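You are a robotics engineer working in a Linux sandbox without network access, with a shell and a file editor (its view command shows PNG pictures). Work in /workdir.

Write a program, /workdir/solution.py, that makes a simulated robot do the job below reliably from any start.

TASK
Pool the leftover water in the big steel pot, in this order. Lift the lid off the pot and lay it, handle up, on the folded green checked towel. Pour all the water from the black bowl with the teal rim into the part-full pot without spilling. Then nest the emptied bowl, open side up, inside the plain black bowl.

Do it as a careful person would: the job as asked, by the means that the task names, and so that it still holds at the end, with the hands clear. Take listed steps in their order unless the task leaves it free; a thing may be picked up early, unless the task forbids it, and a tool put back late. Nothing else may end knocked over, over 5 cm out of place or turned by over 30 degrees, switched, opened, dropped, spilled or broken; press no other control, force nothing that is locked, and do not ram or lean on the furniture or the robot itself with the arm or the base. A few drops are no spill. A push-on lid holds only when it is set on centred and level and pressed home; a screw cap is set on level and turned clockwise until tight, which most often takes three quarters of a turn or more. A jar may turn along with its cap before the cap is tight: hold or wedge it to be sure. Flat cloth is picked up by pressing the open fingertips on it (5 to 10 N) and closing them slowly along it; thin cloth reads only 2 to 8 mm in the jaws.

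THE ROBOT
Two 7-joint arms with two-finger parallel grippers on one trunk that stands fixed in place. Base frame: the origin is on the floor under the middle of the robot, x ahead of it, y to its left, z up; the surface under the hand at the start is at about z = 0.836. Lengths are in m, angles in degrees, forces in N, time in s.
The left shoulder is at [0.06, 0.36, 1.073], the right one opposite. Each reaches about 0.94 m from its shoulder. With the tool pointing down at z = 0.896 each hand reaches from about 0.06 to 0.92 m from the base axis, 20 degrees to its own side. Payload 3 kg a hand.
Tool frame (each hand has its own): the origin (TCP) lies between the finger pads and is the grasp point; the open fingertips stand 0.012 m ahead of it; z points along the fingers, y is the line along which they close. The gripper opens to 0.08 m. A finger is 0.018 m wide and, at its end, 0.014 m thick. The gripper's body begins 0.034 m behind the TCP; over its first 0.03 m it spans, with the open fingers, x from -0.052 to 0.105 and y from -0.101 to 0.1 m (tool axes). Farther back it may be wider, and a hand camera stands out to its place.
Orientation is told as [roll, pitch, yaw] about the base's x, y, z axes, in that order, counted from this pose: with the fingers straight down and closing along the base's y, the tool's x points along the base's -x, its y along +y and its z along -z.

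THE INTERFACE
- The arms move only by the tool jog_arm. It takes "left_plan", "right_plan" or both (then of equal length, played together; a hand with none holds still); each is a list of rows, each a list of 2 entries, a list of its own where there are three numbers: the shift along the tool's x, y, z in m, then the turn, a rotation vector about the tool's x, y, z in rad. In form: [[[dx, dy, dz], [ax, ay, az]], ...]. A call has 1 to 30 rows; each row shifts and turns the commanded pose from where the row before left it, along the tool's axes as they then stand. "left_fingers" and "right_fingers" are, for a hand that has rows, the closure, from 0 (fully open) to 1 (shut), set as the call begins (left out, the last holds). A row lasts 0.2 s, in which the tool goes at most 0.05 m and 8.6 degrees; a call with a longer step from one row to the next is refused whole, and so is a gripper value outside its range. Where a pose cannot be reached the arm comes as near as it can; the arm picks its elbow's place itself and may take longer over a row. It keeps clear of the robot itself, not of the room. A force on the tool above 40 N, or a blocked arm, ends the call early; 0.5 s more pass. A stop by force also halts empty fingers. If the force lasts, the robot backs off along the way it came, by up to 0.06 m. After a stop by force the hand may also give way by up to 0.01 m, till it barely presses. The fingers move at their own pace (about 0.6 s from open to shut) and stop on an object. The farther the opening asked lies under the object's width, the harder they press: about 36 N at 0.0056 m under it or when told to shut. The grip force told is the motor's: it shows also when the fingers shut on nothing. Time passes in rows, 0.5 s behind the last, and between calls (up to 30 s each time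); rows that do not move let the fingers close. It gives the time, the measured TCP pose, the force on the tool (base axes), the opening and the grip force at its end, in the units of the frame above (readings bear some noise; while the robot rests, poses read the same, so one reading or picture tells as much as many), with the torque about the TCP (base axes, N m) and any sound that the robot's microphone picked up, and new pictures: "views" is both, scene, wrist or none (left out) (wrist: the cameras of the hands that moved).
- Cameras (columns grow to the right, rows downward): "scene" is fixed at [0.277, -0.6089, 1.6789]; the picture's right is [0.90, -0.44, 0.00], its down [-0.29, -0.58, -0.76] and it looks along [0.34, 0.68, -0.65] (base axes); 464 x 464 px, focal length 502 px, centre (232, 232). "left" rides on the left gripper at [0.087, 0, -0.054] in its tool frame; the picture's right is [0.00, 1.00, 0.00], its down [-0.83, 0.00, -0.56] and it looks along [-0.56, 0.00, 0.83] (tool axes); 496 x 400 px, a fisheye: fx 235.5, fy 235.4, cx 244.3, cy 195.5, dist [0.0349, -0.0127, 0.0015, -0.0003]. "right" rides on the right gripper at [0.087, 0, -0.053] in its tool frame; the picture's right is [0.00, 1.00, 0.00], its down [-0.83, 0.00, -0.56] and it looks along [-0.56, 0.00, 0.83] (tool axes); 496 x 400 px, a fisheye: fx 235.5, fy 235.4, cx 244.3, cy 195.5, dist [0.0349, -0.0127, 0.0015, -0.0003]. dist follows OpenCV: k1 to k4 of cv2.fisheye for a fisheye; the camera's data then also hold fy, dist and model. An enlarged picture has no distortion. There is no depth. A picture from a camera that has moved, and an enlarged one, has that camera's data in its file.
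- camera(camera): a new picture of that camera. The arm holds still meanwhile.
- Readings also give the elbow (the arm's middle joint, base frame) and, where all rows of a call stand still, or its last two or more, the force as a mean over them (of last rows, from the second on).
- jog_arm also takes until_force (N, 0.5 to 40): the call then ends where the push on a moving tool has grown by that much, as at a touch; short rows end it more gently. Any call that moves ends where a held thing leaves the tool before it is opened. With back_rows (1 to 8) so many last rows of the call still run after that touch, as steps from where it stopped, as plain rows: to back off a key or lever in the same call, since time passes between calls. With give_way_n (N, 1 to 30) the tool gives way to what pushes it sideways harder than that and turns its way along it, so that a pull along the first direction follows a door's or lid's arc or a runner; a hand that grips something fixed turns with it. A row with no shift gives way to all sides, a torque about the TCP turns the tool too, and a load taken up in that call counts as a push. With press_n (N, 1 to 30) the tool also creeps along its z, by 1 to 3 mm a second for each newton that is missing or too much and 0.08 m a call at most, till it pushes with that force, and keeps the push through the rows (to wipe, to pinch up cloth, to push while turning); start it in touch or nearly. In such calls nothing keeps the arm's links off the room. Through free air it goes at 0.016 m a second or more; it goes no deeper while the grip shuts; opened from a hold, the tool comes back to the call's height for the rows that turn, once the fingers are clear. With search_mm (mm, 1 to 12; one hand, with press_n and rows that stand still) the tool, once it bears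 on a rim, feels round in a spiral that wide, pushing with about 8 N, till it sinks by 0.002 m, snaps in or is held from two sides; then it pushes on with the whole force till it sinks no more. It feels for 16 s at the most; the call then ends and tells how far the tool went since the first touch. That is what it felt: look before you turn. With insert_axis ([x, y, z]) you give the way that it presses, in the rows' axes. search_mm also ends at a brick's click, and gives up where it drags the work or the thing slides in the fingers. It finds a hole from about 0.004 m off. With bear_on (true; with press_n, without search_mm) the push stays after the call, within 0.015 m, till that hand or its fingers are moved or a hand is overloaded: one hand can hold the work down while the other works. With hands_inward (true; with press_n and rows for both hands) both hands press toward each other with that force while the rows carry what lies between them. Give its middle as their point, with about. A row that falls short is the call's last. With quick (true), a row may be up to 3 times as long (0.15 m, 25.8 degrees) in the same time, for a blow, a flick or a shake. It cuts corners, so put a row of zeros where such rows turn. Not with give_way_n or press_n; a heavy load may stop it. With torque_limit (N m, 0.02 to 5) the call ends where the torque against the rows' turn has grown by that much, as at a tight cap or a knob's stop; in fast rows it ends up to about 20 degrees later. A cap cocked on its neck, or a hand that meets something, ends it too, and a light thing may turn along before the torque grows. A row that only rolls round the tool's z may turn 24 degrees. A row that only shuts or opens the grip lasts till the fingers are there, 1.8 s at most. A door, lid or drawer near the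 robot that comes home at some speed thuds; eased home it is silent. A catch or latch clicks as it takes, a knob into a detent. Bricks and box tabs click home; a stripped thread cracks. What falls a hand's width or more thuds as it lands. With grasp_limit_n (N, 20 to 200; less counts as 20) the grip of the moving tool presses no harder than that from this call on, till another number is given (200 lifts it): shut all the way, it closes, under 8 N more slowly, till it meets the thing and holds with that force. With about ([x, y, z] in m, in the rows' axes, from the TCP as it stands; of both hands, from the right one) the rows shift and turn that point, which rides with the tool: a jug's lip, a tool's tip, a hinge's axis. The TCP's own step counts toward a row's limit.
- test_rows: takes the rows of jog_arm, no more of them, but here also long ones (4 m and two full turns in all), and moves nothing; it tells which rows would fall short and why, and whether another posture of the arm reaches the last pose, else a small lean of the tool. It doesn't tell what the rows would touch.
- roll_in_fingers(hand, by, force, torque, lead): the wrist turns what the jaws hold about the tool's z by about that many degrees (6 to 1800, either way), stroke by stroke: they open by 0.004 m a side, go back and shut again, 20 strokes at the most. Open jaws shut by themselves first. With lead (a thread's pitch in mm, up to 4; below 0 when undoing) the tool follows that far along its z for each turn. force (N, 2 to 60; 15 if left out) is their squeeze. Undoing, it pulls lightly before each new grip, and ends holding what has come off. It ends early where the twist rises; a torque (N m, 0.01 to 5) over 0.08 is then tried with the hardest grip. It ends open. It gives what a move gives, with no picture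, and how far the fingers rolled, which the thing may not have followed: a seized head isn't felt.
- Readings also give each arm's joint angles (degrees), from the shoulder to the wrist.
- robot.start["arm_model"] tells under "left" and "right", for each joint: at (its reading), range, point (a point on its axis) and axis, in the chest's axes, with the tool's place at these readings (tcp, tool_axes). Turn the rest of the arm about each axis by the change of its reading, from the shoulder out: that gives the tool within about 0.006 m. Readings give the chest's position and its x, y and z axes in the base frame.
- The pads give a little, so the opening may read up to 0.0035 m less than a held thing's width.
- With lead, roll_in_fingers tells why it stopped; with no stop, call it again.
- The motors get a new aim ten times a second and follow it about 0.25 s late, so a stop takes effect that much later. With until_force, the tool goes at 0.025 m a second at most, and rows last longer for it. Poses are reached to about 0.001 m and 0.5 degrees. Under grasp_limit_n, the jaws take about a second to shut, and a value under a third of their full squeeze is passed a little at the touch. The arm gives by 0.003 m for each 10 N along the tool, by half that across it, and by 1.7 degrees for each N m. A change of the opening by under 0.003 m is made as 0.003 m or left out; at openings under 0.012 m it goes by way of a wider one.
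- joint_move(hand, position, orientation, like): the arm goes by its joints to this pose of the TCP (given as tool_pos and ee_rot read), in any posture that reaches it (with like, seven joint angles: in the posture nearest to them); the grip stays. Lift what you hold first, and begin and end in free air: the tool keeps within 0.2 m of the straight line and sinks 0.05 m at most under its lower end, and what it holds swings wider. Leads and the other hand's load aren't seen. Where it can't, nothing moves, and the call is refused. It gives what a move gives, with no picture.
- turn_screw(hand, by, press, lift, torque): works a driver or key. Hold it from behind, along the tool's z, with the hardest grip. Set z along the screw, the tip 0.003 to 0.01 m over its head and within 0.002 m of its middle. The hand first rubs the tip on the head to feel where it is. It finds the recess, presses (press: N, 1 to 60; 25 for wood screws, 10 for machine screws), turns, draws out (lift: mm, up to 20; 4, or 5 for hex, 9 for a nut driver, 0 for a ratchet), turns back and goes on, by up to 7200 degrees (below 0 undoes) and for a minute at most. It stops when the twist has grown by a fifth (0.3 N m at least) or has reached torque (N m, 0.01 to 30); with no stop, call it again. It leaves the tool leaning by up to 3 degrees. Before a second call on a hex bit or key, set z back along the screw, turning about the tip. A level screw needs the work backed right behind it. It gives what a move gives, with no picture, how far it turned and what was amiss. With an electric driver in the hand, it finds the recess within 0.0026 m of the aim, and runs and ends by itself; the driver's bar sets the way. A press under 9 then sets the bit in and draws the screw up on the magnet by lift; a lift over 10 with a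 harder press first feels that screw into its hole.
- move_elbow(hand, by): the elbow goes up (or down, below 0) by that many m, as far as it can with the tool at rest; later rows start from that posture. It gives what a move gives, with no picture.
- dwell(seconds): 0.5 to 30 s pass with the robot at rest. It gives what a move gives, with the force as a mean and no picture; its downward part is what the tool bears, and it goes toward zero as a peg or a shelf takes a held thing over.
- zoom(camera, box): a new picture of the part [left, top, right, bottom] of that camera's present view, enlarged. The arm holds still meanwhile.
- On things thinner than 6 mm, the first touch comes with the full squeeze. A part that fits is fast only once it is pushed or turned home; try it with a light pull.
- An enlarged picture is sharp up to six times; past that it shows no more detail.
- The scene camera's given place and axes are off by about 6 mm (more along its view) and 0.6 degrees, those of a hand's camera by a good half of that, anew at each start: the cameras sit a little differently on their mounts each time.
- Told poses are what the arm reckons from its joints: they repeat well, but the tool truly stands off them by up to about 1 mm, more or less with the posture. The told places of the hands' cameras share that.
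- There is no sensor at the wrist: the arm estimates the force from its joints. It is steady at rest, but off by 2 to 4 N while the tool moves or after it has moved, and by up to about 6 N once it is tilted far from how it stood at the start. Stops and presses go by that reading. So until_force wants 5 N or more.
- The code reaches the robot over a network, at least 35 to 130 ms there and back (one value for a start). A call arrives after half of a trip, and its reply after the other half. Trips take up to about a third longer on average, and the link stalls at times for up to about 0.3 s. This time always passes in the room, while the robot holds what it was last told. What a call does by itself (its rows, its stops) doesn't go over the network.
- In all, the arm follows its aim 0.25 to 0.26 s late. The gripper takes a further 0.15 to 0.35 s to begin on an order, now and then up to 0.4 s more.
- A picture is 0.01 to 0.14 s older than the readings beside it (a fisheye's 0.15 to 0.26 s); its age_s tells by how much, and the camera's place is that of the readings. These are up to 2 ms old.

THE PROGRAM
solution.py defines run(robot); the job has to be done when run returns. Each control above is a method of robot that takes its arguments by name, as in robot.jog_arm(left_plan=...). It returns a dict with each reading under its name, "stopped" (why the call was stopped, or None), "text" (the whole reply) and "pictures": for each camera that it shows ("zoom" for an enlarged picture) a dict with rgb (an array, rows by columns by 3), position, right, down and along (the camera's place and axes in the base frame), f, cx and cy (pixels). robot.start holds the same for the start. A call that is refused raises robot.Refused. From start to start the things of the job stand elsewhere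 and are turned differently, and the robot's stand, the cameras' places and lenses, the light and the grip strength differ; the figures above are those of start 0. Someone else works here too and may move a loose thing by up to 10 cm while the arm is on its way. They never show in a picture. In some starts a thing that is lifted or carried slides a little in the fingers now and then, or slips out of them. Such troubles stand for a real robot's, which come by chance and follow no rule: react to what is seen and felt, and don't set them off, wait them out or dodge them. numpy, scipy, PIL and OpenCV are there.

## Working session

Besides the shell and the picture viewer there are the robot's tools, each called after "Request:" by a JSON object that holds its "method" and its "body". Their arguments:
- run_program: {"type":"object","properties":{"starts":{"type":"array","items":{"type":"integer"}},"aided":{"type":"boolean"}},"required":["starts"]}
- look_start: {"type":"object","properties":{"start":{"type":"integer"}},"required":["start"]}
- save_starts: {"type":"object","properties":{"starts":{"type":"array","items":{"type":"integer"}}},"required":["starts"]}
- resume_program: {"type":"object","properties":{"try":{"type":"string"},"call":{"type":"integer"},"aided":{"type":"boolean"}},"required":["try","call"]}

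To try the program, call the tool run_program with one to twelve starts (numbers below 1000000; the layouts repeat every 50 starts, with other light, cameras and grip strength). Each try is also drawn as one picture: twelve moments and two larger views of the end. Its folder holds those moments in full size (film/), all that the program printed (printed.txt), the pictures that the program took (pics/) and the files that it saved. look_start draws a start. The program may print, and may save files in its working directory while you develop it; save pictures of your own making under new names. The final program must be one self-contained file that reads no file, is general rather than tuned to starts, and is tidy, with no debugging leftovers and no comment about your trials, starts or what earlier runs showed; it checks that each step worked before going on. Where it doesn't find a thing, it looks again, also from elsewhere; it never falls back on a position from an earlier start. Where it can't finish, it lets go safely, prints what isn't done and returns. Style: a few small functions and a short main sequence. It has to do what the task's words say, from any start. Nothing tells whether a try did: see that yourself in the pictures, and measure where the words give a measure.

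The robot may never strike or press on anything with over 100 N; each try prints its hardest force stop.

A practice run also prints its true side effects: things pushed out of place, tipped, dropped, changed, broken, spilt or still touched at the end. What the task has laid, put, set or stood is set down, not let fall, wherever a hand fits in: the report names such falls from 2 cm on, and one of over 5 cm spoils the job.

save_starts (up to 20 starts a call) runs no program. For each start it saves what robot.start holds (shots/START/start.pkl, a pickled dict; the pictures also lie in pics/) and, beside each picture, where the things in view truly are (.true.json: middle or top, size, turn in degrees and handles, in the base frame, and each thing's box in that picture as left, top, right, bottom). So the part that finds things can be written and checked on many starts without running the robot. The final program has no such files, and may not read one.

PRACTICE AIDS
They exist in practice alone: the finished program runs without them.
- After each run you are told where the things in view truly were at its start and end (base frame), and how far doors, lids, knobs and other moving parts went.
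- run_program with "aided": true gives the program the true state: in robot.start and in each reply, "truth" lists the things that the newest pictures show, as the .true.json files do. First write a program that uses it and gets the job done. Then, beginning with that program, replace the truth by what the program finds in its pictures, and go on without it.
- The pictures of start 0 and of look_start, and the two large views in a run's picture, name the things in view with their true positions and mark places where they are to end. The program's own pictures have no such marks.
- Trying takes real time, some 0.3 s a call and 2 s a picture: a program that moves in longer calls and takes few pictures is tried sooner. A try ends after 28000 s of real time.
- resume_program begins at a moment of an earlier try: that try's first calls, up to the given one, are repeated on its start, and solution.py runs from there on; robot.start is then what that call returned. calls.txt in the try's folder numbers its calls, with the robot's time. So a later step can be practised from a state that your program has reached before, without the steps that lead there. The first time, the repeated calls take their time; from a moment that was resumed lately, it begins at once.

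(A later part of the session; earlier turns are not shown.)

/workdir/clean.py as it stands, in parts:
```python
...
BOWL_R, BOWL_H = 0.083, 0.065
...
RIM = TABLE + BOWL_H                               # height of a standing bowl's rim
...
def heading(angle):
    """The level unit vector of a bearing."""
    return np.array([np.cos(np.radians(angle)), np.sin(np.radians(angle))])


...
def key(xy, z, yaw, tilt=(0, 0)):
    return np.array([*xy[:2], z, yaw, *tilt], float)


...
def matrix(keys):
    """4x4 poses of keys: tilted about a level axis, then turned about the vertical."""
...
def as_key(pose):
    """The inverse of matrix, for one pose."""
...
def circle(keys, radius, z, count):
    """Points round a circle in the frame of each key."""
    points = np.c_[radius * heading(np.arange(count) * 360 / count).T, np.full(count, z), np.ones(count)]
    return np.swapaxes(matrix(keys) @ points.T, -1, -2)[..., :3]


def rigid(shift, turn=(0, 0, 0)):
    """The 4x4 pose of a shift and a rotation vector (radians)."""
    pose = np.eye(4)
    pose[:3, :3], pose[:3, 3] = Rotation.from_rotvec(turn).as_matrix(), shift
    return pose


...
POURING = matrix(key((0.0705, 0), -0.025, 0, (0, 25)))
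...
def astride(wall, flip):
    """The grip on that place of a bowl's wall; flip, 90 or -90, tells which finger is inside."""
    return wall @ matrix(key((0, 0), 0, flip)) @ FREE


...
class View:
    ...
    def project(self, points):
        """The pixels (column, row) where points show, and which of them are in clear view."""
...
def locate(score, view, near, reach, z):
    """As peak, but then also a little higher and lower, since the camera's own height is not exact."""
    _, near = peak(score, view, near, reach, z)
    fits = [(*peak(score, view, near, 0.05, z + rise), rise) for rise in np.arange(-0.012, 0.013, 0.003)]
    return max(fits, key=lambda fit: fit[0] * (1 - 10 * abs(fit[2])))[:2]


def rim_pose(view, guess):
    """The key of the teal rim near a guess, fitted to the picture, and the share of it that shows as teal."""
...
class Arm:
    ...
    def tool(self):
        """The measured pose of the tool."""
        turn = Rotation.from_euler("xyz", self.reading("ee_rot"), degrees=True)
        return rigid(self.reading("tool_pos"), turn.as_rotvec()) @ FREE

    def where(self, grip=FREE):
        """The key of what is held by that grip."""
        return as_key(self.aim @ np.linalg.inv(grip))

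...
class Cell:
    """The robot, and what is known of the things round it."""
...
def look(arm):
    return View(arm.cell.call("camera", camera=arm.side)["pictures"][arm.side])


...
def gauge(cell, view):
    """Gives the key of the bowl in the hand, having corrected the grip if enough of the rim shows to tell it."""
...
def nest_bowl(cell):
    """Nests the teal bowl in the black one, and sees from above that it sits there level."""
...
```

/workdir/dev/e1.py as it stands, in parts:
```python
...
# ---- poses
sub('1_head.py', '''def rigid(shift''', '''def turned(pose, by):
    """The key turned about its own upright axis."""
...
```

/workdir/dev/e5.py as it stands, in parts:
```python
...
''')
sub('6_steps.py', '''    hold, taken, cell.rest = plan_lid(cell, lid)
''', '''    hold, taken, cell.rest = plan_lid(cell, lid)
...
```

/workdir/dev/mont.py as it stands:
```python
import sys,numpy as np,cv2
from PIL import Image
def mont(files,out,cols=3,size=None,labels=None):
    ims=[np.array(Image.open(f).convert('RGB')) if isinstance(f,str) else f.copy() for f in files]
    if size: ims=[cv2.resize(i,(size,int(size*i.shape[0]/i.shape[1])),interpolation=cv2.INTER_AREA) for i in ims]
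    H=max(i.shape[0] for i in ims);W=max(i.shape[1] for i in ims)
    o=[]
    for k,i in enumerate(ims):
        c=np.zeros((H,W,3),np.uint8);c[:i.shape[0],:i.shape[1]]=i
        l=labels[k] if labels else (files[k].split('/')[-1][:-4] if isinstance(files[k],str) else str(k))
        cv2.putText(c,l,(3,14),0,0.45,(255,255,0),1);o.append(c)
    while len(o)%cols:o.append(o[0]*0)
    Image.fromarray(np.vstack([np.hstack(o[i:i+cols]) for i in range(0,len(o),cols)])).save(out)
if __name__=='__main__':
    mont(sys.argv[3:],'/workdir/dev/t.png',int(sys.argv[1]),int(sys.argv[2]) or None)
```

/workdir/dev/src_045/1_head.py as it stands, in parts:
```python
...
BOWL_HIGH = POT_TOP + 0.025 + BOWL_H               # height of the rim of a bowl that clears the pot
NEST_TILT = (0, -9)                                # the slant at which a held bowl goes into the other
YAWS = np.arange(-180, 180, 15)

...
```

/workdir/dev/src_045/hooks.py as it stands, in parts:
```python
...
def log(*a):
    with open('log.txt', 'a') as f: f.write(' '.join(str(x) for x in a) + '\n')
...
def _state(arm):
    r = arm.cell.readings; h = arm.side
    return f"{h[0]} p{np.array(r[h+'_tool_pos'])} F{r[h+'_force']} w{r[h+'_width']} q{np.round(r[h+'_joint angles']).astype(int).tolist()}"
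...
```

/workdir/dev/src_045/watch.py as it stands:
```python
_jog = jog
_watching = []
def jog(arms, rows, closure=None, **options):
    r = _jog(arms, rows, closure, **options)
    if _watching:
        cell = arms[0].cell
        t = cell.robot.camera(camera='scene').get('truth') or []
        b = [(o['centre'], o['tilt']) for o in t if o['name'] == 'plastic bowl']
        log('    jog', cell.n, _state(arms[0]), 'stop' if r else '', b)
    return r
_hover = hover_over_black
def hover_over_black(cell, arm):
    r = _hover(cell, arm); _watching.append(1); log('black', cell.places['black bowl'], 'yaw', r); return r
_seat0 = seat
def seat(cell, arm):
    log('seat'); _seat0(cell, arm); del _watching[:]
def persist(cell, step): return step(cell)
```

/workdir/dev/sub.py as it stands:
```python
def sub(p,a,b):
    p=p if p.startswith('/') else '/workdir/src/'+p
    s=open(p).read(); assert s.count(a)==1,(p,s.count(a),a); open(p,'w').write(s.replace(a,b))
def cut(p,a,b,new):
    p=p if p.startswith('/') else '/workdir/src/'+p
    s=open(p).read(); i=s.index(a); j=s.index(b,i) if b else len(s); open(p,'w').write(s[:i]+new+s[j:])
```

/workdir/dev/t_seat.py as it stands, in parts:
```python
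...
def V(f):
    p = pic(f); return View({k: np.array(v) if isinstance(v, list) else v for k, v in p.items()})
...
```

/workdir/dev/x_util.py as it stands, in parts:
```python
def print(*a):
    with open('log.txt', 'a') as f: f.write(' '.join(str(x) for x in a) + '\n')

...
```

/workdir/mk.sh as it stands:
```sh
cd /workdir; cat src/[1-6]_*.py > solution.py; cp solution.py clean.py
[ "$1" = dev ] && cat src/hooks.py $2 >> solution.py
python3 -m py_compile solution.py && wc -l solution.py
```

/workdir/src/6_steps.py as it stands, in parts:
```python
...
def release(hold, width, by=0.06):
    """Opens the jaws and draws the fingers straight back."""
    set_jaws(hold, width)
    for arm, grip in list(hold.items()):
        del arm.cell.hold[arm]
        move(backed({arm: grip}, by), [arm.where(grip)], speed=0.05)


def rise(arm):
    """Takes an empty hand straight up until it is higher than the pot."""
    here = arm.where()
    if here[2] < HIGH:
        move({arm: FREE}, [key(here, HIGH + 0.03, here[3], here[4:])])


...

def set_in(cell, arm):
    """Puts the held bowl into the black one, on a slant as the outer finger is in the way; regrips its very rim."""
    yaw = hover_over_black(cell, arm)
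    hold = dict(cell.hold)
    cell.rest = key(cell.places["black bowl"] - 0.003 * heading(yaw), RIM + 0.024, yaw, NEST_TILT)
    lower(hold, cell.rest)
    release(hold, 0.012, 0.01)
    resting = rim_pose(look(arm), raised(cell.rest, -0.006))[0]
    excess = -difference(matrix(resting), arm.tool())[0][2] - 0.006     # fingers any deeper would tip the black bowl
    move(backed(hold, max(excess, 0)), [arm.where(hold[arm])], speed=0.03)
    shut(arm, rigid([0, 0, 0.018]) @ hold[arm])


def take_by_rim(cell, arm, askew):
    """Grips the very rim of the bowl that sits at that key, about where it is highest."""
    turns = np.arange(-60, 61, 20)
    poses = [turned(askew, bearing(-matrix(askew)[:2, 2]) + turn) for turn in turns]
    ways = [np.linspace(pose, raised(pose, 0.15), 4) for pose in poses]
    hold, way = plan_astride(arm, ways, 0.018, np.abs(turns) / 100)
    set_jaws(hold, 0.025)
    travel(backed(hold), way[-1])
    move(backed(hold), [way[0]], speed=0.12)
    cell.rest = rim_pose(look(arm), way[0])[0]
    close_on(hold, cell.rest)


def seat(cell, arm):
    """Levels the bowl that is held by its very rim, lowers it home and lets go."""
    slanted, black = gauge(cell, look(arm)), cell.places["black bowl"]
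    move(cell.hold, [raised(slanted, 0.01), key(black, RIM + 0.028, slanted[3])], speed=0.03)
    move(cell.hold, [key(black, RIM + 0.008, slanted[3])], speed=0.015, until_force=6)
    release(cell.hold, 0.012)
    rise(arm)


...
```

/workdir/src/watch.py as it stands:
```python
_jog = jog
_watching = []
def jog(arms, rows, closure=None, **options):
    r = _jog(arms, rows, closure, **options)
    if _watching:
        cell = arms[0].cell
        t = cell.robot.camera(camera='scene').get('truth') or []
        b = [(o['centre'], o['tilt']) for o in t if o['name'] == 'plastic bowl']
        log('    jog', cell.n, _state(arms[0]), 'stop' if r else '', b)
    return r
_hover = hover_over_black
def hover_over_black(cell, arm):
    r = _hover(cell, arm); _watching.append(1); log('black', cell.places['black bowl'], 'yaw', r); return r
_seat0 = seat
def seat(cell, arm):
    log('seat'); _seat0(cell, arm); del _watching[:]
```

```bash
cd /workdir; cat > dev/t_269.py <<'EOF'
import sys, glob
sys.path.insert(0,'/workdir'); sys.path.insert(0,'/workdir/dev')
from clean import *
from common import pic
from mont import mont
np.set_printoptions(precision=3, suppress=True, linewidth=200)
from t_seat import V, tool
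d = sys.argv[1]; b = np.array(eval(sys.argv[2])); ims, labs = [], []
fs = [f for f in sorted(glob.glob(d + '/pics/*t.png')) if '/000_' not in f]
for f in fs:
    v = V(f); T = tool(v); print(f.split('/')[-1], T[:3, 3], 'black', *[np.round(x, 3) for x in locate(score_black, v, b, 0.13, RIM)])
for f in fs[-6:]:
    v = V(f); T = tool(v); im = v.camera['rgb'].copy()
    im = np.clip(255 * (im / 255) ** 0.6, 0, 255).astype(np.uint8)
    for flip in (-90, 90):
        for extra in (0, 0.016):
            k = as_key(T @ np.linalg.inv(rigid([0, 0, extra]) @ astride(POURING, flip)))
            if np.hypot(*k[4:]) < 20: r = rim_pose(v, k); print(f.split('/')[-1], 'nominal', k, 'fit', r[0], '%.2f' % r[1], 'tcp in bowl', (np.linalg.inv(matrix(r[0])) @ T)[:3, 3])
    for u in v.project(circle(key(b, RIM, 0), BOWL_R, 0, 60))[0]: cv2.circle(im, tuple(int(x) for x in u), 1, (255, 255, 0), -1)
    ims.append(im); labs.append(f.split('/')[-1])
mont(ims, '/workdir/dev/t.png', 3, 496, labs)
EOF
python3 dev/t_269.py runs/059_start269 '(0.444,0.402)'; tail -25 runs/059_start269/calls.txt | tr '\n' ';'
```

```text
001_left.png [0.494 0.256 1.254] black 0.833 [0.443 0.401]
002_right.png [ 0.522 -0.197  1.244] black 0.172 [0.424 0.29 ]
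006_left.png [0.438 0.405 1.256] black 0.824 [0.44 0.4 ]
008_left.png [0.439 0.043 1.256] black 0.774 [0.443 0.405]
014_left.png [ 0.558 -0.167  1.164] black 0.0 [0.328 0.388]
029_left.png [0.594 0.139 1.108] black 0.272 [0.444 0.404]
034_left.png [0.378 0.176 1.107] black 0.139 [0.424 0.386]
037_left.png [0.379 0.178 0.932] black 0.052 [0.403 0.326]
057_right.png [ 0.588 -0.226  1.188] black 0.146 [0.458 0.372]
061_left.png [ 0.638 -0.042  1.111] black 0.0 [0.342 0.296]
067_left.png [ 0.647 -0.046  1.116] black 0.0 [0.446 0.308]
070_left.png [0.448 0.479 1.126] black 0.791 [0.446 0.397]
072_left.png [0.449 0.478 1.   ] black 0.442 [0.447 0.399]
078_left.png [0.451 0.465 0.923] black 0.236 [0.466 0.345]
081_left.png [0.451 0.468 0.933] black 0.197 [0.496 0.245]
090_left.png [0.4   0.559 1.172] black 0.572 [0.451 0.425]
067_left.png nominal [ 0.628 -0.113  1.142 75.089 -2.569  1.146] fit [ 0.624 -0.119  1.133 75.089  3.16   3.057] 0.57 tcp in bowl [ 0.078 -0.005 -0.013]
067_left.png nominal [ 0.629 -0.113  1.126 75.089 -2.569  1.146] fit [ 0.624 -0.12   1.132 75.089  3.763  3.279] 0.58 tcp in bowl [ 0.079 -0.005 -0.012]
070_left.png nominal [ 0.446  0.408  1.148 89.877 -6.015 -2.192] fit [ 0.442  0.404  1.143 89.877 -3.034 -2.429] 0.62 tcp in bowl [ 0.075 -0.006 -0.021]
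070_left.png nominal [ 0.447  0.409  1.132 89.877 -6.015 -2.192] fit [ 0.441  0.403  1.143 89.877 -2.848 -2.325] 0.62 tcp in bowl [ 0.075 -0.006 -0.02 ]
072_left.png nominal [ 0.447  0.407  1.022 89.835 -6.055 -2.177] fit [ 0.441  0.413  1.023 89.835 -3.981 -5.448] 0.47 tcp in bowl [ 0.063 -0.006 -0.03 ]
072_left.png nominal [ 0.448  0.407  1.006 89.835 -6.055 -2.177] fit [ 0.442  0.406  1.021 89.835 -3.234 -4.444] 0.54 tcp in bowl [ 0.07  -0.006 -0.026]
078_left.png nominal [ 0.45   0.392  0.94  90.01  -1.913 -5.884] fit [ 0.444  0.39   0.93  90.01  -2.17  -5.553] 0.65 tcp in bowl [ 0.074 -0.006 -0.015]
078_left.png nominal [ 0.45   0.394  0.924 90.01  -1.913 -5.884] fit [ 0.444  0.39   0.931 90.01  -2.159 -5.574] 0.65 tcp in bowl [ 0.074 -0.006 -0.015]
081_left.png nominal [ 0.45   0.395  0.95  90.025 -1.971 -5.978] fit [ 0.446  0.394  0.95  90.025 -0.023 -5.278] 0.62 tcp in bowl [ 0.072 -0.005 -0.024]
081_left.png nominal [ 0.451  0.397  0.934 90.025 -1.971 -5.978] fit [ 0.446  0.394  0.95  90.025 -0.011 -5.258] 0.62 tcp in bowl [ 0.072 -0.004 -0.024]
49 146.6 s dwell;50 151.2 s jog_arm;51 151.3 s camera;52 156.8 s jog_arm;53 156.8 s camera;54 159.6 s jog_arm;55 159.6 s camera;56 162.1 s jog_arm;57 164.4 s jog_arm;58 165.6 s jog_arm;59 166.6 s jog_arm;60 166.6 s camera;61 168.2 s jog_arm;62 169.5 s jog_arm;63 169.6 s camera;64 173.1 s jog_arm;65 174.7 s jog_arm;66 175.8 s jog_arm;67 178.4 s jog_arm;68 180.2 s jog_arm;69 184.2 s jog_arm;70 184.3 s camera;71 188.6 s jog_arm;72 189.6 s jog_arm;73 191.4 s jog_arm;
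```

View /workdir/dev/t.png

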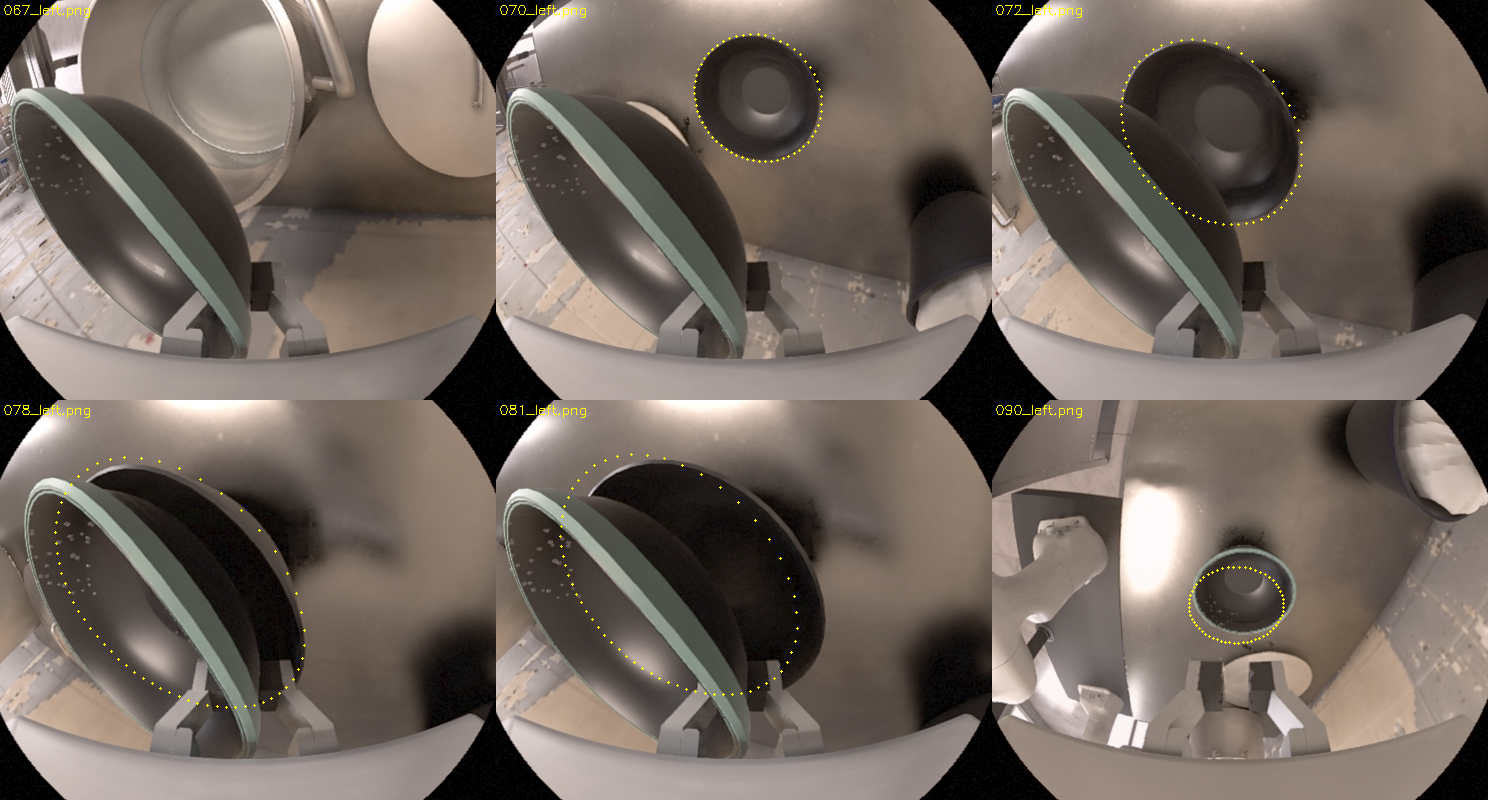

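View /workdir/runs/059_start263/film.png

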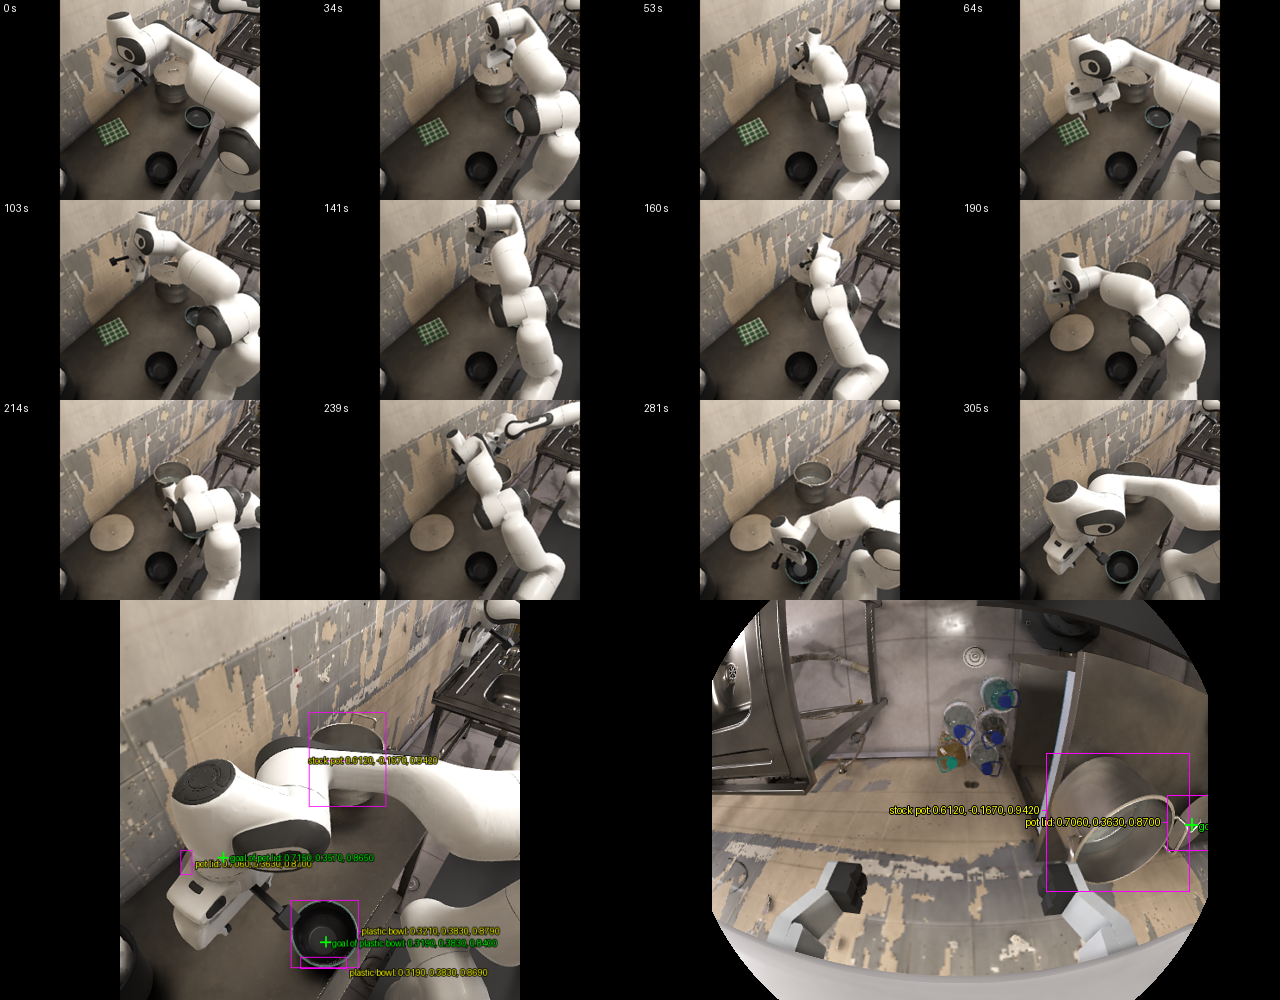

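```bash
cd /workdir; cat > src/resume_nest.py <<'EOF'
def run(robot):
    global hover_over_black, lower
    robot.start.update(robot.dwell(seconds=0.5))
    cell = Cell(robot); arm = cell.arms[0]; cell.n = 0
    cell.places = {'black bowl': np.array(BLACK)}
    cell.wall = (heading(0), 0.81)
    for flip in (-90, 90):
        g = astride(POURING, flip)
        if np.hypot(*arm.where(g)[4:]) < 28: cell.hold = {arm: g}
    _watching.append(1)
    log('state', _state(arm), [(o['centre'], o['tilt']) for o in robot.camera(camera='scene')['truth'] if o['name'] == 'plastic bowl'])
    yaw = arm.where(cell.hold[arm])[3]
    if arm.where()[2] < 0.95:
        lower = lambda *a: None
        hover_over_black = lambda cell, arm: yaw
    else:
        hover_over_black = lambda cell, arm: (gauge(cell, look(arm)), yaw)[1]
    nest_bowl(cell)
EOF
echo "BLACK = (0.446, 0.397)" > src/par.py; bash mk.sh dev "src/watch.py src/par.py src/resume_nest.py"
```

```text
1194 solution.py
```

Request:
{"method": "resume_program", "body": {"try": "059_start269", "call": 57, "aided": true}}

```text
start 269: the program crashed; ended at 205 s after 31 calls; force stops 0; side effects: black bowl tipped; black bowl was pushed out of place; black bowl is still touched; black bowl is still touched; picture: runs/060_start269/film.png
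truly, at the start (base frame, m): pot lid middle [0.562, -0.168, 1.026], turned -130.0 degrees; folded tea towel middle [0.599, 0.137, 0.844], turned 103.0 degrees; plastic bowl middle [0.299, 0.134, 0.869], turned 4.0 degrees; stock pot middle [0.562, -0.168, 0.942], turned -82.0 degrees; black bowl top [0.444, 0.402, 0.84], turned -111.0 degrees; plastic bowl middle [0.444, 0.402, 0.869], turned -111.0 degrees
truly, at the end (base frame, m): pot lid middle [0.594, 0.14, 0.87], turned 0.0 degrees; plastic bowl middle [0.45, 0.381, 0.889], turned 57.0 degrees; stock pot middle [0.562, -0.168, 0.942], turned -82.0 degrees; black bowl top [0.451, 0.433, 0.865], turned -105.0 degrees; plastic bowl middle [0.451, 0.414, 0.885], turned -105.0 degrees; rag bag middle [0.62, 0.77, 0.962], turned -70.0 degrees; black tub middle [0.62, 0.77, 0.915], turned -90.0 degrees
Traceback (most recent call last):
  File "solution.py", line 1194, in run
    nest_bowl(cell)
    ~~~~~~~~~^^^^^^
  File "solution.py", line 1135, in g
    try: r = f(*a, **k)
             ~^^^^^^^^^
  File "solution.py", line 1040, in nest_bowl
    take_by_rim(cell, arm, pose)
    ~~~~~~~~~~~^^^^^^^^^^^^^^^^^
  File "solution.py", line 1013, in take_by_rim
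    close_on(hold, cell.rest)
    ~~~~~~~~^^^^^^^^^^^^^^^^^
  File "solution.py", line 1135, in g
    try: r = f(*a, **k)
             ~^^^^^^^^^
  File "solution.py", line 806, in close_on
    shut(arm, grip)
    ~~~~^^^^^^^^^^^
  File "solution.py", line 795, in shut
    raise Failed("the fingers shut on nothing")
<run_path>.Failed: the fingers shut on nothing
```

```bash
cd /workdir; d=$(ls -d runs/06*_start269 | tail -1); echo $d; sed -E 's/ q\[[^]]*\]//' $d/log.txt | cut -c1-200; cat runs/055_start242/pics/0[67]*_left.json | head -60
```

```text
runs/060_start269
state l p[0.452 0.463 0.914] F[-0.1, -1.7, 0.1] w0.0051 [([0.446, 0.394, 0.901], 5), ([0.445, 0.399, 0.869], 0)]
    jog 1 l p[0.451 0.462 0.914] F[0.1, -1.8, -1.1] w0.0116  [([0.446, 0.396, 0.902], 4), ([0.445, 0.401, 0.869], 1)]
    jog 2 l p[0.451 0.465 0.922] F[-1.4, -2.4, -4.2] w0.0119  [([0.447, 0.4, 0.903], 9), ([0.447, 0.407, 0.871], 4)]
release 2 l p[0.451 0.465 0.922] F[-1.4, -2.4, -4.2] w0.0119
  rim [ 0.445  0.393  0.936 89.894 -2.108 -7.841] 0.65 off [-1. -2. 17.  0. -3.  1.] teal [0.447, 0.4, 0.904] t10 black [0.447, 0.407, 0.871] t4
    jog 4 l p[0.451 0.472 0.94 ] F[0.2, -1.6, -0.8] w0.0122  [([0.448, 0.408, 0.905], 20), ([0.448, 0.416, 0.875], 11)]
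    jog 5 l p[0.451 0.472 0.94 ] F[0.6, -2.6, -0.3] w0.0038  [([0.447, 0.4, 0.926], 3), ([0.448, 0.415, 0.869], 0)]
seat
  rim [ 0.446  0.393  0.953 89.895  0.11   1.016] 0.64 off [-4. -9. 12.  0.  2.  6.] teal [0.447, 0.4, 0.926] t3 black [0.448, 0.415, 0.869] t0
    jog 7 l p[0.451 0.476 0.917] F[-2.7, -0.1, -1.4] w0.0038  [([0.447, 0.405, 0.902], 4), ([0.448, 0.413, 0.87], 3)]
    jog 8 l p[0.451 0.477 0.915] F[-3.2, 2.0, 0.2] w0.0038 stop [([0.447, 0.405, 0.901], 3), ([0.448, 0.413, 0.869], 1)]
    jog 9 l p[0.45  0.476 0.914] F[-2.8, 1.2, -0.3] w0.0119  [([0.447, 0.408, 0.901], 2), ([0.448, 0.415, 0.869], 1)]
    jog 10 l p[0.448 0.494 0.972] F[-1.1, -2.3, -3.1] w0.0116  [([0.447, 0.393, 0.886], 15), ([0.449, 0.423, 0.885], 44)]
    jog 11 l p[0.448 0.493 1.107] F[-1.3, -1.0, -2.2] w0.0116  [([0.447, 0.393, 0.886], 15), ([0.449, 0.423, 0.885], 44)]
  rim [ 0.445  0.382  0.917  0.    15.489  0.462] 0.71 off [ -2. -16.   5.   0.  15.   0.] teal [0.449, 0.423, 0.885] t44 black [0.448, 0.415, 0.869] t1
  rim [  0.447   0.381   0.917  91.71   -0.315 -15.042] 0.72 off [ 2. -2.  0.  0. -1.  0.] teal [0.449, 0.423, 0.885] t44 black [0.448, 0.415, 0.869] t1
FAILED in close_on the fingers shut on nothing
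FAILED in nest_bowl the fingers shut on nothing
{"position": [0.5627, 0.0552, 1.1598], "right": [0.2335, 0.8799, -0.4138], "down": [0.8579, 0.0139, 0.5137], "along": [0.4577, -0.4749, -0.7516], "f": 235.5, "cx": 244.3, "cy": 195.5, "fy": 235.4, "dist": [0.0349, -0.0127, 0.0015, -0.0003], "model": "fisheye", "age_s": 0.224}{"position": [0.5622, 0.0516, 1.168], "right": [0.2545, 0.8864, -0.3867], "down": [0.8267, 0.008, 0.5626], "along": [0.5018, -0.4629, -0.7307], "f": 235.5, "cx": 244.3, "cy": 195.5, "fy": 235.4, "dist": [0.0349, -0.0127, 0.0015, -0.0003], "model": "fisheye", "age_s": 0.238}{"position": [0.4454, 0.3592, 1.1733], "right": [0.9196, -0.2471, -0.3051], "down": [-0.0407, -0.8331, 0.5517], "along": [-0.3905, -0.495, -0.7762], "f": 235.5, "cx": 244.3, "cy": 195.5, "fy": 235.4, "dist": [0.0349, -0.0127, 0.0015, -0.0003], "model": "fisheye", "age_s": 0.221}{"position": [0.4492, 0.368, 1.0478], "right": [0.9199, -0.2469, -0.3046], "down": [-0.0408, -0.833, 0.5518], "along": [-0.39, -0.4951, -0.7764], "f": 235.5, "cx": 244.3, "cy": 195.5, "fy": 235.4, "dist": [0.0349, -0.0127, 0.0015, -0.0003], "model": "fisheye", "age_s": 0.242}
```

```bash
cd /workdir/dev; python3 - <<'EOF'
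from sub import *
sub('6_steps.py','''    cell.rest = key(cell.places["black bowl"] - 0.003 * heading(yaw), RIM + 0.024, yaw, NEST_TILT)
''','''    x, y, z = (matrix(key((0, 0), 0, 0, NEST_TILT)) @ hold[arm])[:3, 3]
    shift = NEST_REACH - np.hypot(x, y)
    cell.rest = key(cell.places["black bowl"] + shift * heading(yaw), RIM + 0.01 - z, yaw, NEST_TILT)
''')
sub('1_head.py','''YAWS = np''','''NEST_REACH = 0.078                                 # how far out the fingers then are, so as not to wedge inside it
YAWS = np''')
EOF
cd ..; cat >> src/resume_nest.py <<'EOF'
_run = run
def run(robot):
    try: _run(robot)
    except Failed as e: log('END', e)
EOF
cat > dev/par.sh <<'EOF'
cd /workdir; printf "BLACK = $1\nNEST_REACH = $2\nlog('REACH', NEST_REACH)\n" > src/par.py; bash mk.sh dev "src/watch.py src/par.py src/resume_nest.py"
EOF
bash dev/par.sh "(0.444, 0.402)" 0.070
```

```text
1203 solution.py
```

Request:
{"method": "resume_program", "body": {"try": "059_start269", "call": 55, "aided": true}}

```text
start 269: the program ran to its end; ended at 185 s after 29 calls; force stops 0; side effects: none; picture: runs/061_start269/film.png
truly, at the start (base frame, m): pot lid middle [0.562, -0.168, 1.026], turned -130.0 degrees; folded tea towel middle [0.599, 0.137, 0.844], turned 103.0 degrees; plastic bowl middle [0.299, 0.134, 0.869], turned 4.0 degrees; stock pot middle [0.562, -0.168, 0.942], turned -82.0 degrees; black bowl top [0.444, 0.402, 0.84], turned -111.0 degrees; plastic bowl middle [0.444, 0.402, 0.869], turned -111.0 degrees
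truly, at the end (base frame, m): pot lid middle [0.594, 0.14, 0.87], turned 0.0 degrees; plastic bowl middle [0.445, 0.401, 0.883], turned 58.0 degrees; stock pot middle [0.562, -0.168, 0.942], turned -82.0 degrees; black bowl top [0.445, 0.398, 0.84], turned -113.0 degrees; plastic bowl middle [0.445, 0.398, 0.869], turned -113.0 degrees; rag bag middle [0.62, 0.77, 0.962], turned -70.0 degrees; black tub middle [0.62, 0.77, 0.915], turned -90.0 degrees
```

```bash
bash /workdir/dev/par.sh "(0.444, 0.402)" 0.078
```

```text
1203 solution.py
```

Request:
{"method": "resume_program", "body": {"try": "059_start269", "call": 55, "aided": true}}

```text
start 269: the program ran to its end; ended at 186 s after 29 calls; force stops 0; side effects: none; picture: runs/062_start269/film.png
truly, at the start (base frame, m): pot lid middle [0.562, -0.168, 1.026], turned -130.0 degrees; folded tea towel middle [0.599, 0.137, 0.844], turned 103.0 degrees; plastic bowl middle [0.299, 0.134, 0.869], turned 4.0 degrees; stock pot middle [0.562, -0.168, 0.942], turned -82.0 degrees; black bowl top [0.444, 0.402, 0.84], turned -111.0 degrees; plastic bowl middle [0.444, 0.402, 0.869], turned -111.0 degrees
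truly, at the end (base frame, m): pot lid middle [0.594, 0.14, 0.87], turned 0.0 degrees; plastic bowl middle [0.444, 0.405, 0.882], turned 57.0 degrees; stock pot middle [0.562, -0.168, 0.942], turned -82.0 degrees; black bowl top [0.444, 0.403, 0.84], turned -111.0 degrees; plastic bowl middle [0.444, 0.403, 0.869], turned -111.0 degrees; rag bag middle [0.62, 0.77, 0.962], turned -70.0 degrees; black tub middle [0.62, 0.77, 0.915], turned -90.0 degrees
```

```bash
bash /workdir/dev/par.sh "(0.444, 0.402)" 0.085
```

```text
1203 solution.py
```

Request:
{"method": "resume_program", "body": {"try": "059_start269", "call": 55, "aided": true}}

```text
start 269: the program ran to its end; ended at 187 s after 29 calls; force stops 0; side effects: none; picture: runs/063_start269/film.png
truly, at the start (base frame, m): pot lid middle [0.562, -0.168, 1.026], turned -130.0 degrees; folded tea towel middle [0.599, 0.137, 0.844], turned 103.0 degrees; plastic bowl middle [0.299, 0.134, 0.869], turned 4.0 degrees; stock pot middle [0.562, -0.168, 0.942], turned -82.0 degrees; black bowl top [0.444, 0.402, 0.84], turned -111.0 degrees; plastic bowl middle [0.444, 0.402, 0.869], turned -111.0 degrees
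truly, at the end (base frame, m): pot lid middle [0.594, 0.14, 0.87], turned 0.0 degrees; plastic bowl middle [0.442, 0.409, 0.884], turned 54.0 degrees; stock pot middle [0.562, -0.168, 0.942], turned -82.0 degrees; black bowl top [0.443, 0.403, 0.84], turned -109.0 degrees; plastic bowl middle [0.443, 0.403, 0.869], turned -109.0 degrees; rag bag middle [0.62, 0.77, 0.962], turned -70.0 degrees; black tub middle [0.62, 0.77, 0.915], turned -90.0 degrees
```

```bash
bash /workdir/dev/par.sh "(0.444, 0.402)" 0.092
```

```text
1203 solution.py
```

Request:
{"method": "resume_program", "body": {"try": "059_start269", "call": 55, "aided": true}}

```text
start 269: the program ran to its end; ended at 187 s after 29 calls; force stops 0; side effects: none; picture: runs/064_start269/film.png
truly, at the start (base frame, m): pot lid middle [0.562, -0.168, 1.026], turned -130.0 degrees; folded tea towel middle [0.599, 0.137, 0.844], turned 103.0 degrees; plastic bowl middle [0.299, 0.134, 0.869], turned 4.0 degrees; stock pot middle [0.562, -0.168, 0.942], turned -82.0 degrees; black bowl top [0.444, 0.402, 0.84], turned -111.0 degrees; plastic bowl middle [0.444, 0.402, 0.869], turned -111.0 degrees
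truly, at the end (base frame, m): pot lid middle [0.594, 0.14, 0.87], turned 0.0 degrees; plastic bowl middle [0.449, 0.433, 0.878], turned 48.0 degrees; stock pot middle [0.562, -0.168, 0.942], turned -82.0 degrees; black bowl top [0.448, 0.434, 0.84], turned -110.0 degrees; plastic bowl middle [0.448, 0.434, 0.869], turned -110.0 degrees; rag bag middle [0.62, 0.77, 0.962], turned -70.0 degrees; black tub middle [0.62, 0.77, 0.915], turned -90.0 degrees
```

```bash
cd /workdir; for d in $(ls -d runs/06*_start269 | tail -4); do echo $d; grep -v "^release\|^lower\|^seat" $d/log.txt | sed -E 's/ q\[[^]]*\]//; s/ off \[[^]]*\].*//' | cut -c1-170; done
```

```text
runs/061_start269
REACH 0.07
state l p[0.45  0.479 1.   ] F[-2.3, -1.0, -2.0] w0.0049 [([0.444, 0.409, 0.987], 6), ([0.444, 0.402, 0.869], 0)]
  rim [ 0.442  0.402  1.017 89.719 -2.821 -2.231] 0.58
    jog 2 l p[0.451 0.471 0.936] F[-1.9, -1.3, -1.4] w0.0049  [([0.446, 0.404, 0.916], 12), ([0.444, 0.402, 0.869], 0)]
    jog 3 l p[0.451 0.472 0.916] F[-1.1, -2.3, -0.3] w0.0049 stop [([0.445, 0.404, 0.897], 11), ([0.444, 0.402, 0.869], 0)]
    jog 4 l p[0.451 0.472 0.916] F[-1.3, -2.4, 0.4] w0.0119  [([0.445, 0.406, 0.895], 10), ([0.444, 0.402, 0.869], 1)]
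    jog 5 l p[0.45  0.475 0.925] F[-1.7, -2.4, -4.3] w0.0122  [([0.446, 0.409, 0.888], 14), ([0.444, 0.4, 0.869], 1)]
  rim [  0.445   0.401   0.92   89.719  -3.087 -12.745] 0.81
    jog 7 l p[0.45  0.476 0.93 ] F[-2.4, -1.8, -1.8] w0.0122  [([0.447, 0.409, 0.888], 15), ([0.444, 0.399, 0.869], 1)]
    jog 8 l p[0.45  0.476 0.93 ] F[-2.7, -2.3, -0.6] w0.0035  [([0.445, 0.402, 0.898], 7), ([0.443, 0.396, 0.869], 0)]
  rim [ 0.443  0.4    0.93  89.951 -3.046 -4.276] 0.83
    jog 10 l p[0.451 0.478 0.922] F[-2.9, -1.0, -2.3] w0.0035  [([0.445, 0.402, 0.896], 2), ([0.443, 0.396, 0.869], 0)]
    jog 11 l p[0.452 0.479 0.911] F[-3.8, -1.1, -1.0] w0.0035 stop [([0.445, 0.403, 0.886], 2), ([0.445, 0.398, 0.871], 4)]
    jog 12 l p[0.452 0.478 0.912] F[-3.0, -1.3, -0.4] w0.0124  [([0.445, 0.402, 0.885], 1), ([0.445, 0.398, 0.871], 4)]
    jog 13 l p[0.451 0.499 0.967] F[-1.6, -2.0, -1.8] w0.0124  [([0.445, 0.401, 0.883], 5), ([0.445, 0.398, 0.869], 0)]
    jog 14 l p[0.451 0.499 1.107] F[0.2, -1.2, -1.0] w0.0124  [([0.445, 0.401, 0.883], 5), ([0.445, 0.398, 0.869], 0)]
  rim [0.441 0.396 0.916 0.    4.809 0.057] 1.00
DONE nest_bowl 16 clock 185.4 39s lid [0.594, 0.14, 0.87] t0 towel [0.599, 0.137, 0.844] t0 teal [0.445, 0.401, 0.883] t5 black [0.445, 0.398, 0.869] t0
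runs/062_start269
REACH 0.078
state l p[0.449 0.479 1.   ] F[-2.3, -1.0, -2.0] w0.0049 [([0.444, 0.409, 0.987], 6), ([0.444, 0.402, 0.869], 0)]
  rim [ 0.442  0.401  1.016 89.719 -2.833 -1.582] 0.61
    jog 2 l p[0.45  0.48  0.936] F[-2.2, -2.5, -1.2] w0.0049  [([0.445, 0.412, 0.915], 12), ([0.444, 0.402, 0.869], 0)]
    jog 3 l p[0.451 0.481 0.912] F[-0.7, -1.4, -0.3] w0.0049 stop [([0.446, 0.413, 0.891], 12), ([0.444, 0.4, 0.871], 4)]
    jog 4 l p[0.451 0.48  0.912] F[-0.8, -1.3, -0.1] w0.0119  [([0.445, 0.413, 0.889], 12), ([0.444, 0.4, 0.871], 3)]
    jog 5 l p[0.45  0.483 0.921] F[-1.1, -2.6, -3.5] w0.0119  [([0.448, 0.414, 0.887], 18), ([0.444, 0.401, 0.869], 0)]
  rim [  0.443   0.405   0.918  89.719  -4.641 -15.675] 0.69
    jog 7 l p[0.45  0.485 0.933] F[-0.3, -2.0, -2.1] w0.0119  [([0.449, 0.418, 0.888], 20), ([0.444, 0.403, 0.869], 0)]
    jog 8 l p[0.449 0.486 0.933] F[0.7, -1.9, -1.4] w0.0035  [([0.445, 0.412, 0.902], 7), ([0.444, 0.404, 0.869], 0)]
  rim [ 0.443  0.409  0.934 89.891 -3.335 -5.682] 0.84
    jog 10 l p[0.449 0.478 0.92 ] F[-0.6, -0.4, -1.3] w0.003  [([0.444, 0.402, 0.896], 1), ([0.444, 0.404, 0.869], 0)]
    jog 11 l p[0.45  0.479 0.915] F[-0.5, -1.3, 0.2] w0.003 stop [([0.444, 0.403, 0.892], 1), ([0.444, 0.404, 0.869], 1)]
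    jog 12 l p[0.449 0.478 0.916] F[-0.5, -0.9, 0.9] w0.0119  [([0.444, 0.404, 0.884], 2), ([0.444, 0.403, 0.869], 0)]
    jog 13 l p[0.45  0.5   0.971] F[-1.9, -1.3, -2.5] w0.0122  [([0.444, 0.405, 0.882], 3), ([0.444, 0.403, 0.869], 0)]
    jog 14 l p[0.45  0.5   1.107] F[-0.1, -3.6, -1.6] w0.0122  [([0.444, 0.405, 0.882], 3), ([0.444, 0.403, 0.869], 0)]
  rim [0.44  0.402 0.914 0.    2.545 0.445] 1.00
DONE nest_bowl 16 clock 185.6 56s lid [0.594, 0.14, 0.87] t0  teal [0.444, 0.405, 0.882] t3 black [0.444, 0.403, 0.869] t0
runs/063_start269
REACH 0.085
state l p[0.449 0.479 1.   ] F[-2.3, -1.0, -2.0] w0.0049 [([0.444, 0.409, 0.987], 6), ([0.444, 0.402, 0.869], 0)]
  rim [ 0.442  0.401  1.016 89.719 -2.833 -1.582] 0.61
    jog 2 l p[0.451 0.487 0.935] F[-2.0, -1.3, -1.4] w0.0049  [([0.445, 0.419, 0.914], 12), ([0.444, 0.402, 0.869], 0)]
    jog 3 l p[0.451 0.487 0.91 ] F[-1.3, -1.6, 0.9] w0.0049 stop [([0.446, 0.42, 0.889], 12), ([0.444, 0.405, 0.872], 5)]
    jog 4 l p[0.45  0.487 0.91 ] F[-1.3, -1.5, -1.0] w0.0122  [([0.445, 0.417, 0.888], 15), ([0.445, 0.403, 0.87], 2)]
    jog 5 l p[0.45  0.489 0.919] F[-2.8, -2.3, -2.1] w0.0119  [([0.444, 0.422, 0.887], 19), ([0.445, 0.407, 0.869], 0)]
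  rim [  0.443   0.412   0.917  89.719   0.596 -17.109] 0.66
    jog 7 l p[0.449 0.494 0.934] F[-1.3, -3.4, -1.9] w0.0119  [([0.444, 0.43, 0.888], 24), ([0.445, 0.412, 0.869], 0)]
    jog 8 l p[0.449 0.493 0.934] F[-0.9, -3.2, -1.3] w0.0035  [([0.441, 0.422, 0.905], 8), ([0.444, 0.412, 0.869], 0)]
  rim [ 0.441  0.417  0.937 89.88   1.64  -6.605] 0.72
    jog 10 l p[0.452 0.478 0.918] F[-3.8, -0.1, 0.1] w0.0035  [([0.445, 0.403, 0.898], 1), ([0.444, 0.409, 0.869], 0)]
    jog 11 l p[0.452 0.478 0.918] F[-3.5, 0.8, -1.8] w0.0035 stop [([0.445, 0.403, 0.898], 1), ([0.444, 0.408, 0.869], 1)]
    jog 12 l p[0.452 0.477 0.917] F[-3.2, 1.2, 0.5] w0.0124  [([0.443, 0.406, 0.894], 2), ([0.444, 0.408, 0.87], 2)]
    jog 13 l p[0.447 0.499 0.973] F[-2.3, -1.4, -3.2] w0.0124  [([0.442, 0.409, 0.884], 8), ([0.443, 0.403, 0.869], 0)]
    jog 14 l p[0.447 0.5   1.107] F[-1.6, -1.1, -3.3] w0.0124  [([0.442, 0.409, 0.884], 8), ([0.443, 0.403, 0.869], 0)]
  rim [0.438 0.403 0.916 0.    7.476 1.63 ] 1.00
DONE nest_bowl 16 clock 186.5 60s lid [0.594, 0.14, 0.87] t0  teal [0.442, 0.409, 0.884] t8 black [0.443, 0.403, 0.869] t0
runs/064_start269
REACH 0.092
state l p[0.449 0.479 1.   ] F[-2.5, -1.0, -2.0] w0.0049 [([0.444, 0.409, 0.987], 6), ([0.444, 0.402, 0.869], 0)]
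  rim [ 0.442  0.402  1.016 89.719 -2.897 -1.699] 0.61
    jog 2 l p[0.45  0.494 0.936] F[-2.0, -2.9, -0.9] w0.0049  [([0.445, 0.426, 0.915], 12), ([0.444, 0.402, 0.869], 0)]
    jog 3 l p[0.451 0.494 0.909] F[-1.2, -1.8, 0.5] w0.0049 stop [([0.446, 0.426, 0.89], 11), ([0.445, 0.408, 0.874], 9)]
    jog 4 l p[0.451 0.493 0.908] F[-0.4, -1.8, -0.5] w0.0122  [([0.446, 0.423, 0.889], 13), ([0.445, 0.406, 0.872], 7)]
    jog 5 l p[0.45  0.496 0.919] F[-1.8, -1.5, -1.9] w0.0119  [([0.446, 0.43, 0.888], 21), ([0.445, 0.414, 0.869], 0)]
  rim [  0.443   0.418   0.917  89.719  -1.395 -19.066] 0.63
    jog 7 l p[0.449 0.501 0.936] F[-1.5, -2.0, -2.2] w0.0119  [([0.444, 0.439, 0.888], 26), ([0.445, 0.42, 0.869], 0)]
    jog 8 l p[0.449 0.501 0.935] F[-1.5, -1.9, -1.3] w0.0035  [([0.442, 0.429, 0.908], 8), ([0.445, 0.42, 0.869], 0)]
  rim [ 0.439  0.425  0.94  89.969 -0.37  -6.984] 0.68
    jog 10 l p[0.453 0.478 0.917] F[-4.0, 1.6, 4.7] w0.003  [([0.447, 0.403, 0.9], 2), ([0.446, 0.411, 0.869], 0)]
    jog 11 l p[0.453 0.478 0.917] F[-2.8, -0.6, 0.6] w0.0027 stop [([0.447, 0.403, 0.9], 2), ([0.446, 0.411, 0.869], 0)]
    jog 12 l p[0.453 0.477 0.917] F[-2.7, -1.5, 2.6] w0.0113  [([0.448, 0.405, 0.9], 3), ([0.447, 0.413, 0.869], 1)]
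    jog 13 l p[0.451 0.499 0.972] F[-1.2, 0.3, -1.2] w0.0119  [([0.449, 0.433, 0.878], 1), ([0.448, 0.434, 0.869], 0)]
    jog 14 l p[0.451 0.498 1.107] F[-1.7, -2.6, -3.4] w0.0119  [([0.449, 0.433, 0.878], 1), ([0.448, 0.434, 0.869], 0)]
  rim [ 0.446  0.432  0.91   0.    -1.895  0.249] 1.00
DONE nest_bowl 16 clock 186.9 62s lid [0.594, 0.14, 0.87] t0  teal [0.449, 0.433, 0.878] t1 black [0.448, 0.434, 0.869] t0
```

```bash
cd /workdir; cp -r src dev/src_064; cd dev; python3 - <<'EOF'
from sub import *
cut('6_steps.py','def set_in(cell, arm):','def take_by_rim','''def set_in(cell, arm):
    """Rests the held bowl in the black one, on a slant that keeps the outer finger above the black rim."""
    yaw = hover_over_black(cell, arm)
    x, y, z = (matrix(key((0, 0), 0, 0, NEST_TILT)) @ cell.hold[arm])[:3, 3]
    shift = (NEST_REACH - np.hypot(x, y)) * heading(yaw)
    cell.rest = key(cell.places["black bowl"] + shift, RIM + 0.015 - z, yaw, NEST_TILT)
    lower(cell.hold, cell.rest)
    release(cell.hold, 0.025)
    rise(arm)


''')
sub('6_steps.py','''        set_in(cell, arm)
        seat(cell, arm)
''','''        set_in(cell, arm)
''')
sub('1_head.py','NEST_TILT = (0, -9) ','NEST_TILT = (0, -20)')
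EOF
cd ..; sed -i 's/^def seat(cell, arm):$/def seat(cell, arm):/; s/log(.seat.); _seat0(cell, arm); del _watching\[:\]/log("seat"); _seat0(cell, arm)/' src/watch.py
python3 - <<'EOF'
p='/workdir/src/watch.py'; s=open(p).read()
s=s.replace("    if _watching:\n","    if _watching and arms[0].tool()[2, 3] < 0.99:\n"); open(p,'w').write(s)
EOF
cat > dev/show.sh <<'EOF'
cd /workdir; for d in $(ls -d runs/* | tail -$1); do echo $d; grep -v "^release\|^lower\|^close_on" $d/log.txt | sed -E 's/ q\[[^]]*\]//; s/ off \[[^]]*\].*//; s/lid \[.*teal/teal/' | cut -c1-170; done
EOF
bash dev/par.sh "(0.444, 0.402)" 0.078
```

```text
1198 solution.py
```

Request:
{"method": "resume_program", "body": {"try": "059_start269", "call": 55, "aided": true}}

```text
start 269: the program ran to its end; ended at 203 s after 35 calls; force stops 0; side effects: none; picture: runs/065_start269/film.png
truly, at the start (base frame, m): pot lid middle [0.562, -0.168, 1.026], turned -130.0 degrees; folded tea towel middle [0.599, 0.137, 0.844], turned 103.0 degrees; plastic bowl middle [0.299, 0.134, 0.869], turned 4.0 degrees; stock pot middle [0.562, -0.168, 0.942], turned -82.0 degrees; black bowl top [0.444, 0.402, 0.84], turned -111.0 degrees; plastic bowl middle [0.444, 0.402, 0.869], turned -111.0 degrees
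truly, at the end (base frame, m): pot lid middle [0.594, 0.14, 0.87], turned 0.0 degrees; plastic bowl middle [0.443, 0.395, 0.877], turned 48.0 degrees; stock pot middle [0.562, -0.168, 0.942], turned -82.0 degrees; black bowl top [0.443, 0.395, 0.84], turned -110.0 degrees; plastic bowl middle [0.443, 0.395, 0.869], turned -110.0 degrees; rag bag middle [0.62, 0.77, 0.962], turned -70.0 degrees; black tub middle [0.62, 0.77, 0.915], turned -90.0 degrees
```

```bash
bash /workdir/dev/par.sh "(0.444, 0.402)" 0.066
```

```text
1198 solution.py
```

Request:
{"method": "resume_program", "body": {"try": "059_start269", "call": 55, "aided": true}}

```text
start 269: the program ran to its end; ended at 231 s after 58 calls; force stops 0; side effects: none; picture: runs/066_start269/film.png
truly, at the start (base frame, m): pot lid middle [0.562, -0.168, 1.026], turned -130.0 degrees; folded tea towel middle [0.599, 0.137, 0.844], turned 103.0 degrees; plastic bowl middle [0.299, 0.134, 0.869], turned 4.0 degrees; stock pot middle [0.562, -0.168, 0.942], turned -82.0 degrees; black bowl top [0.444, 0.402, 0.84], turned -111.0 degrees; plastic bowl middle [0.444, 0.402, 0.869], turned -111.0 degrees
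truly, at the end (base frame, m): pot lid middle [0.594, 0.14, 0.87], turned 0.0 degrees; plastic bowl middle [0.444, 0.402, 0.883], turned 52.0 degrees; stock pot middle [0.562, -0.168, 0.942], turned -82.0 degrees; black bowl top [0.443, 0.399, 0.84], turned -113.0 degrees; plastic bowl middle [0.443, 0.399, 0.869], turned -113.0 degrees; rag bag middle [0.62, 0.77, 0.962], turned -70.0 degrees; black tub middle [0.62, 0.77, 0.915], turned -90.0 degrees
```

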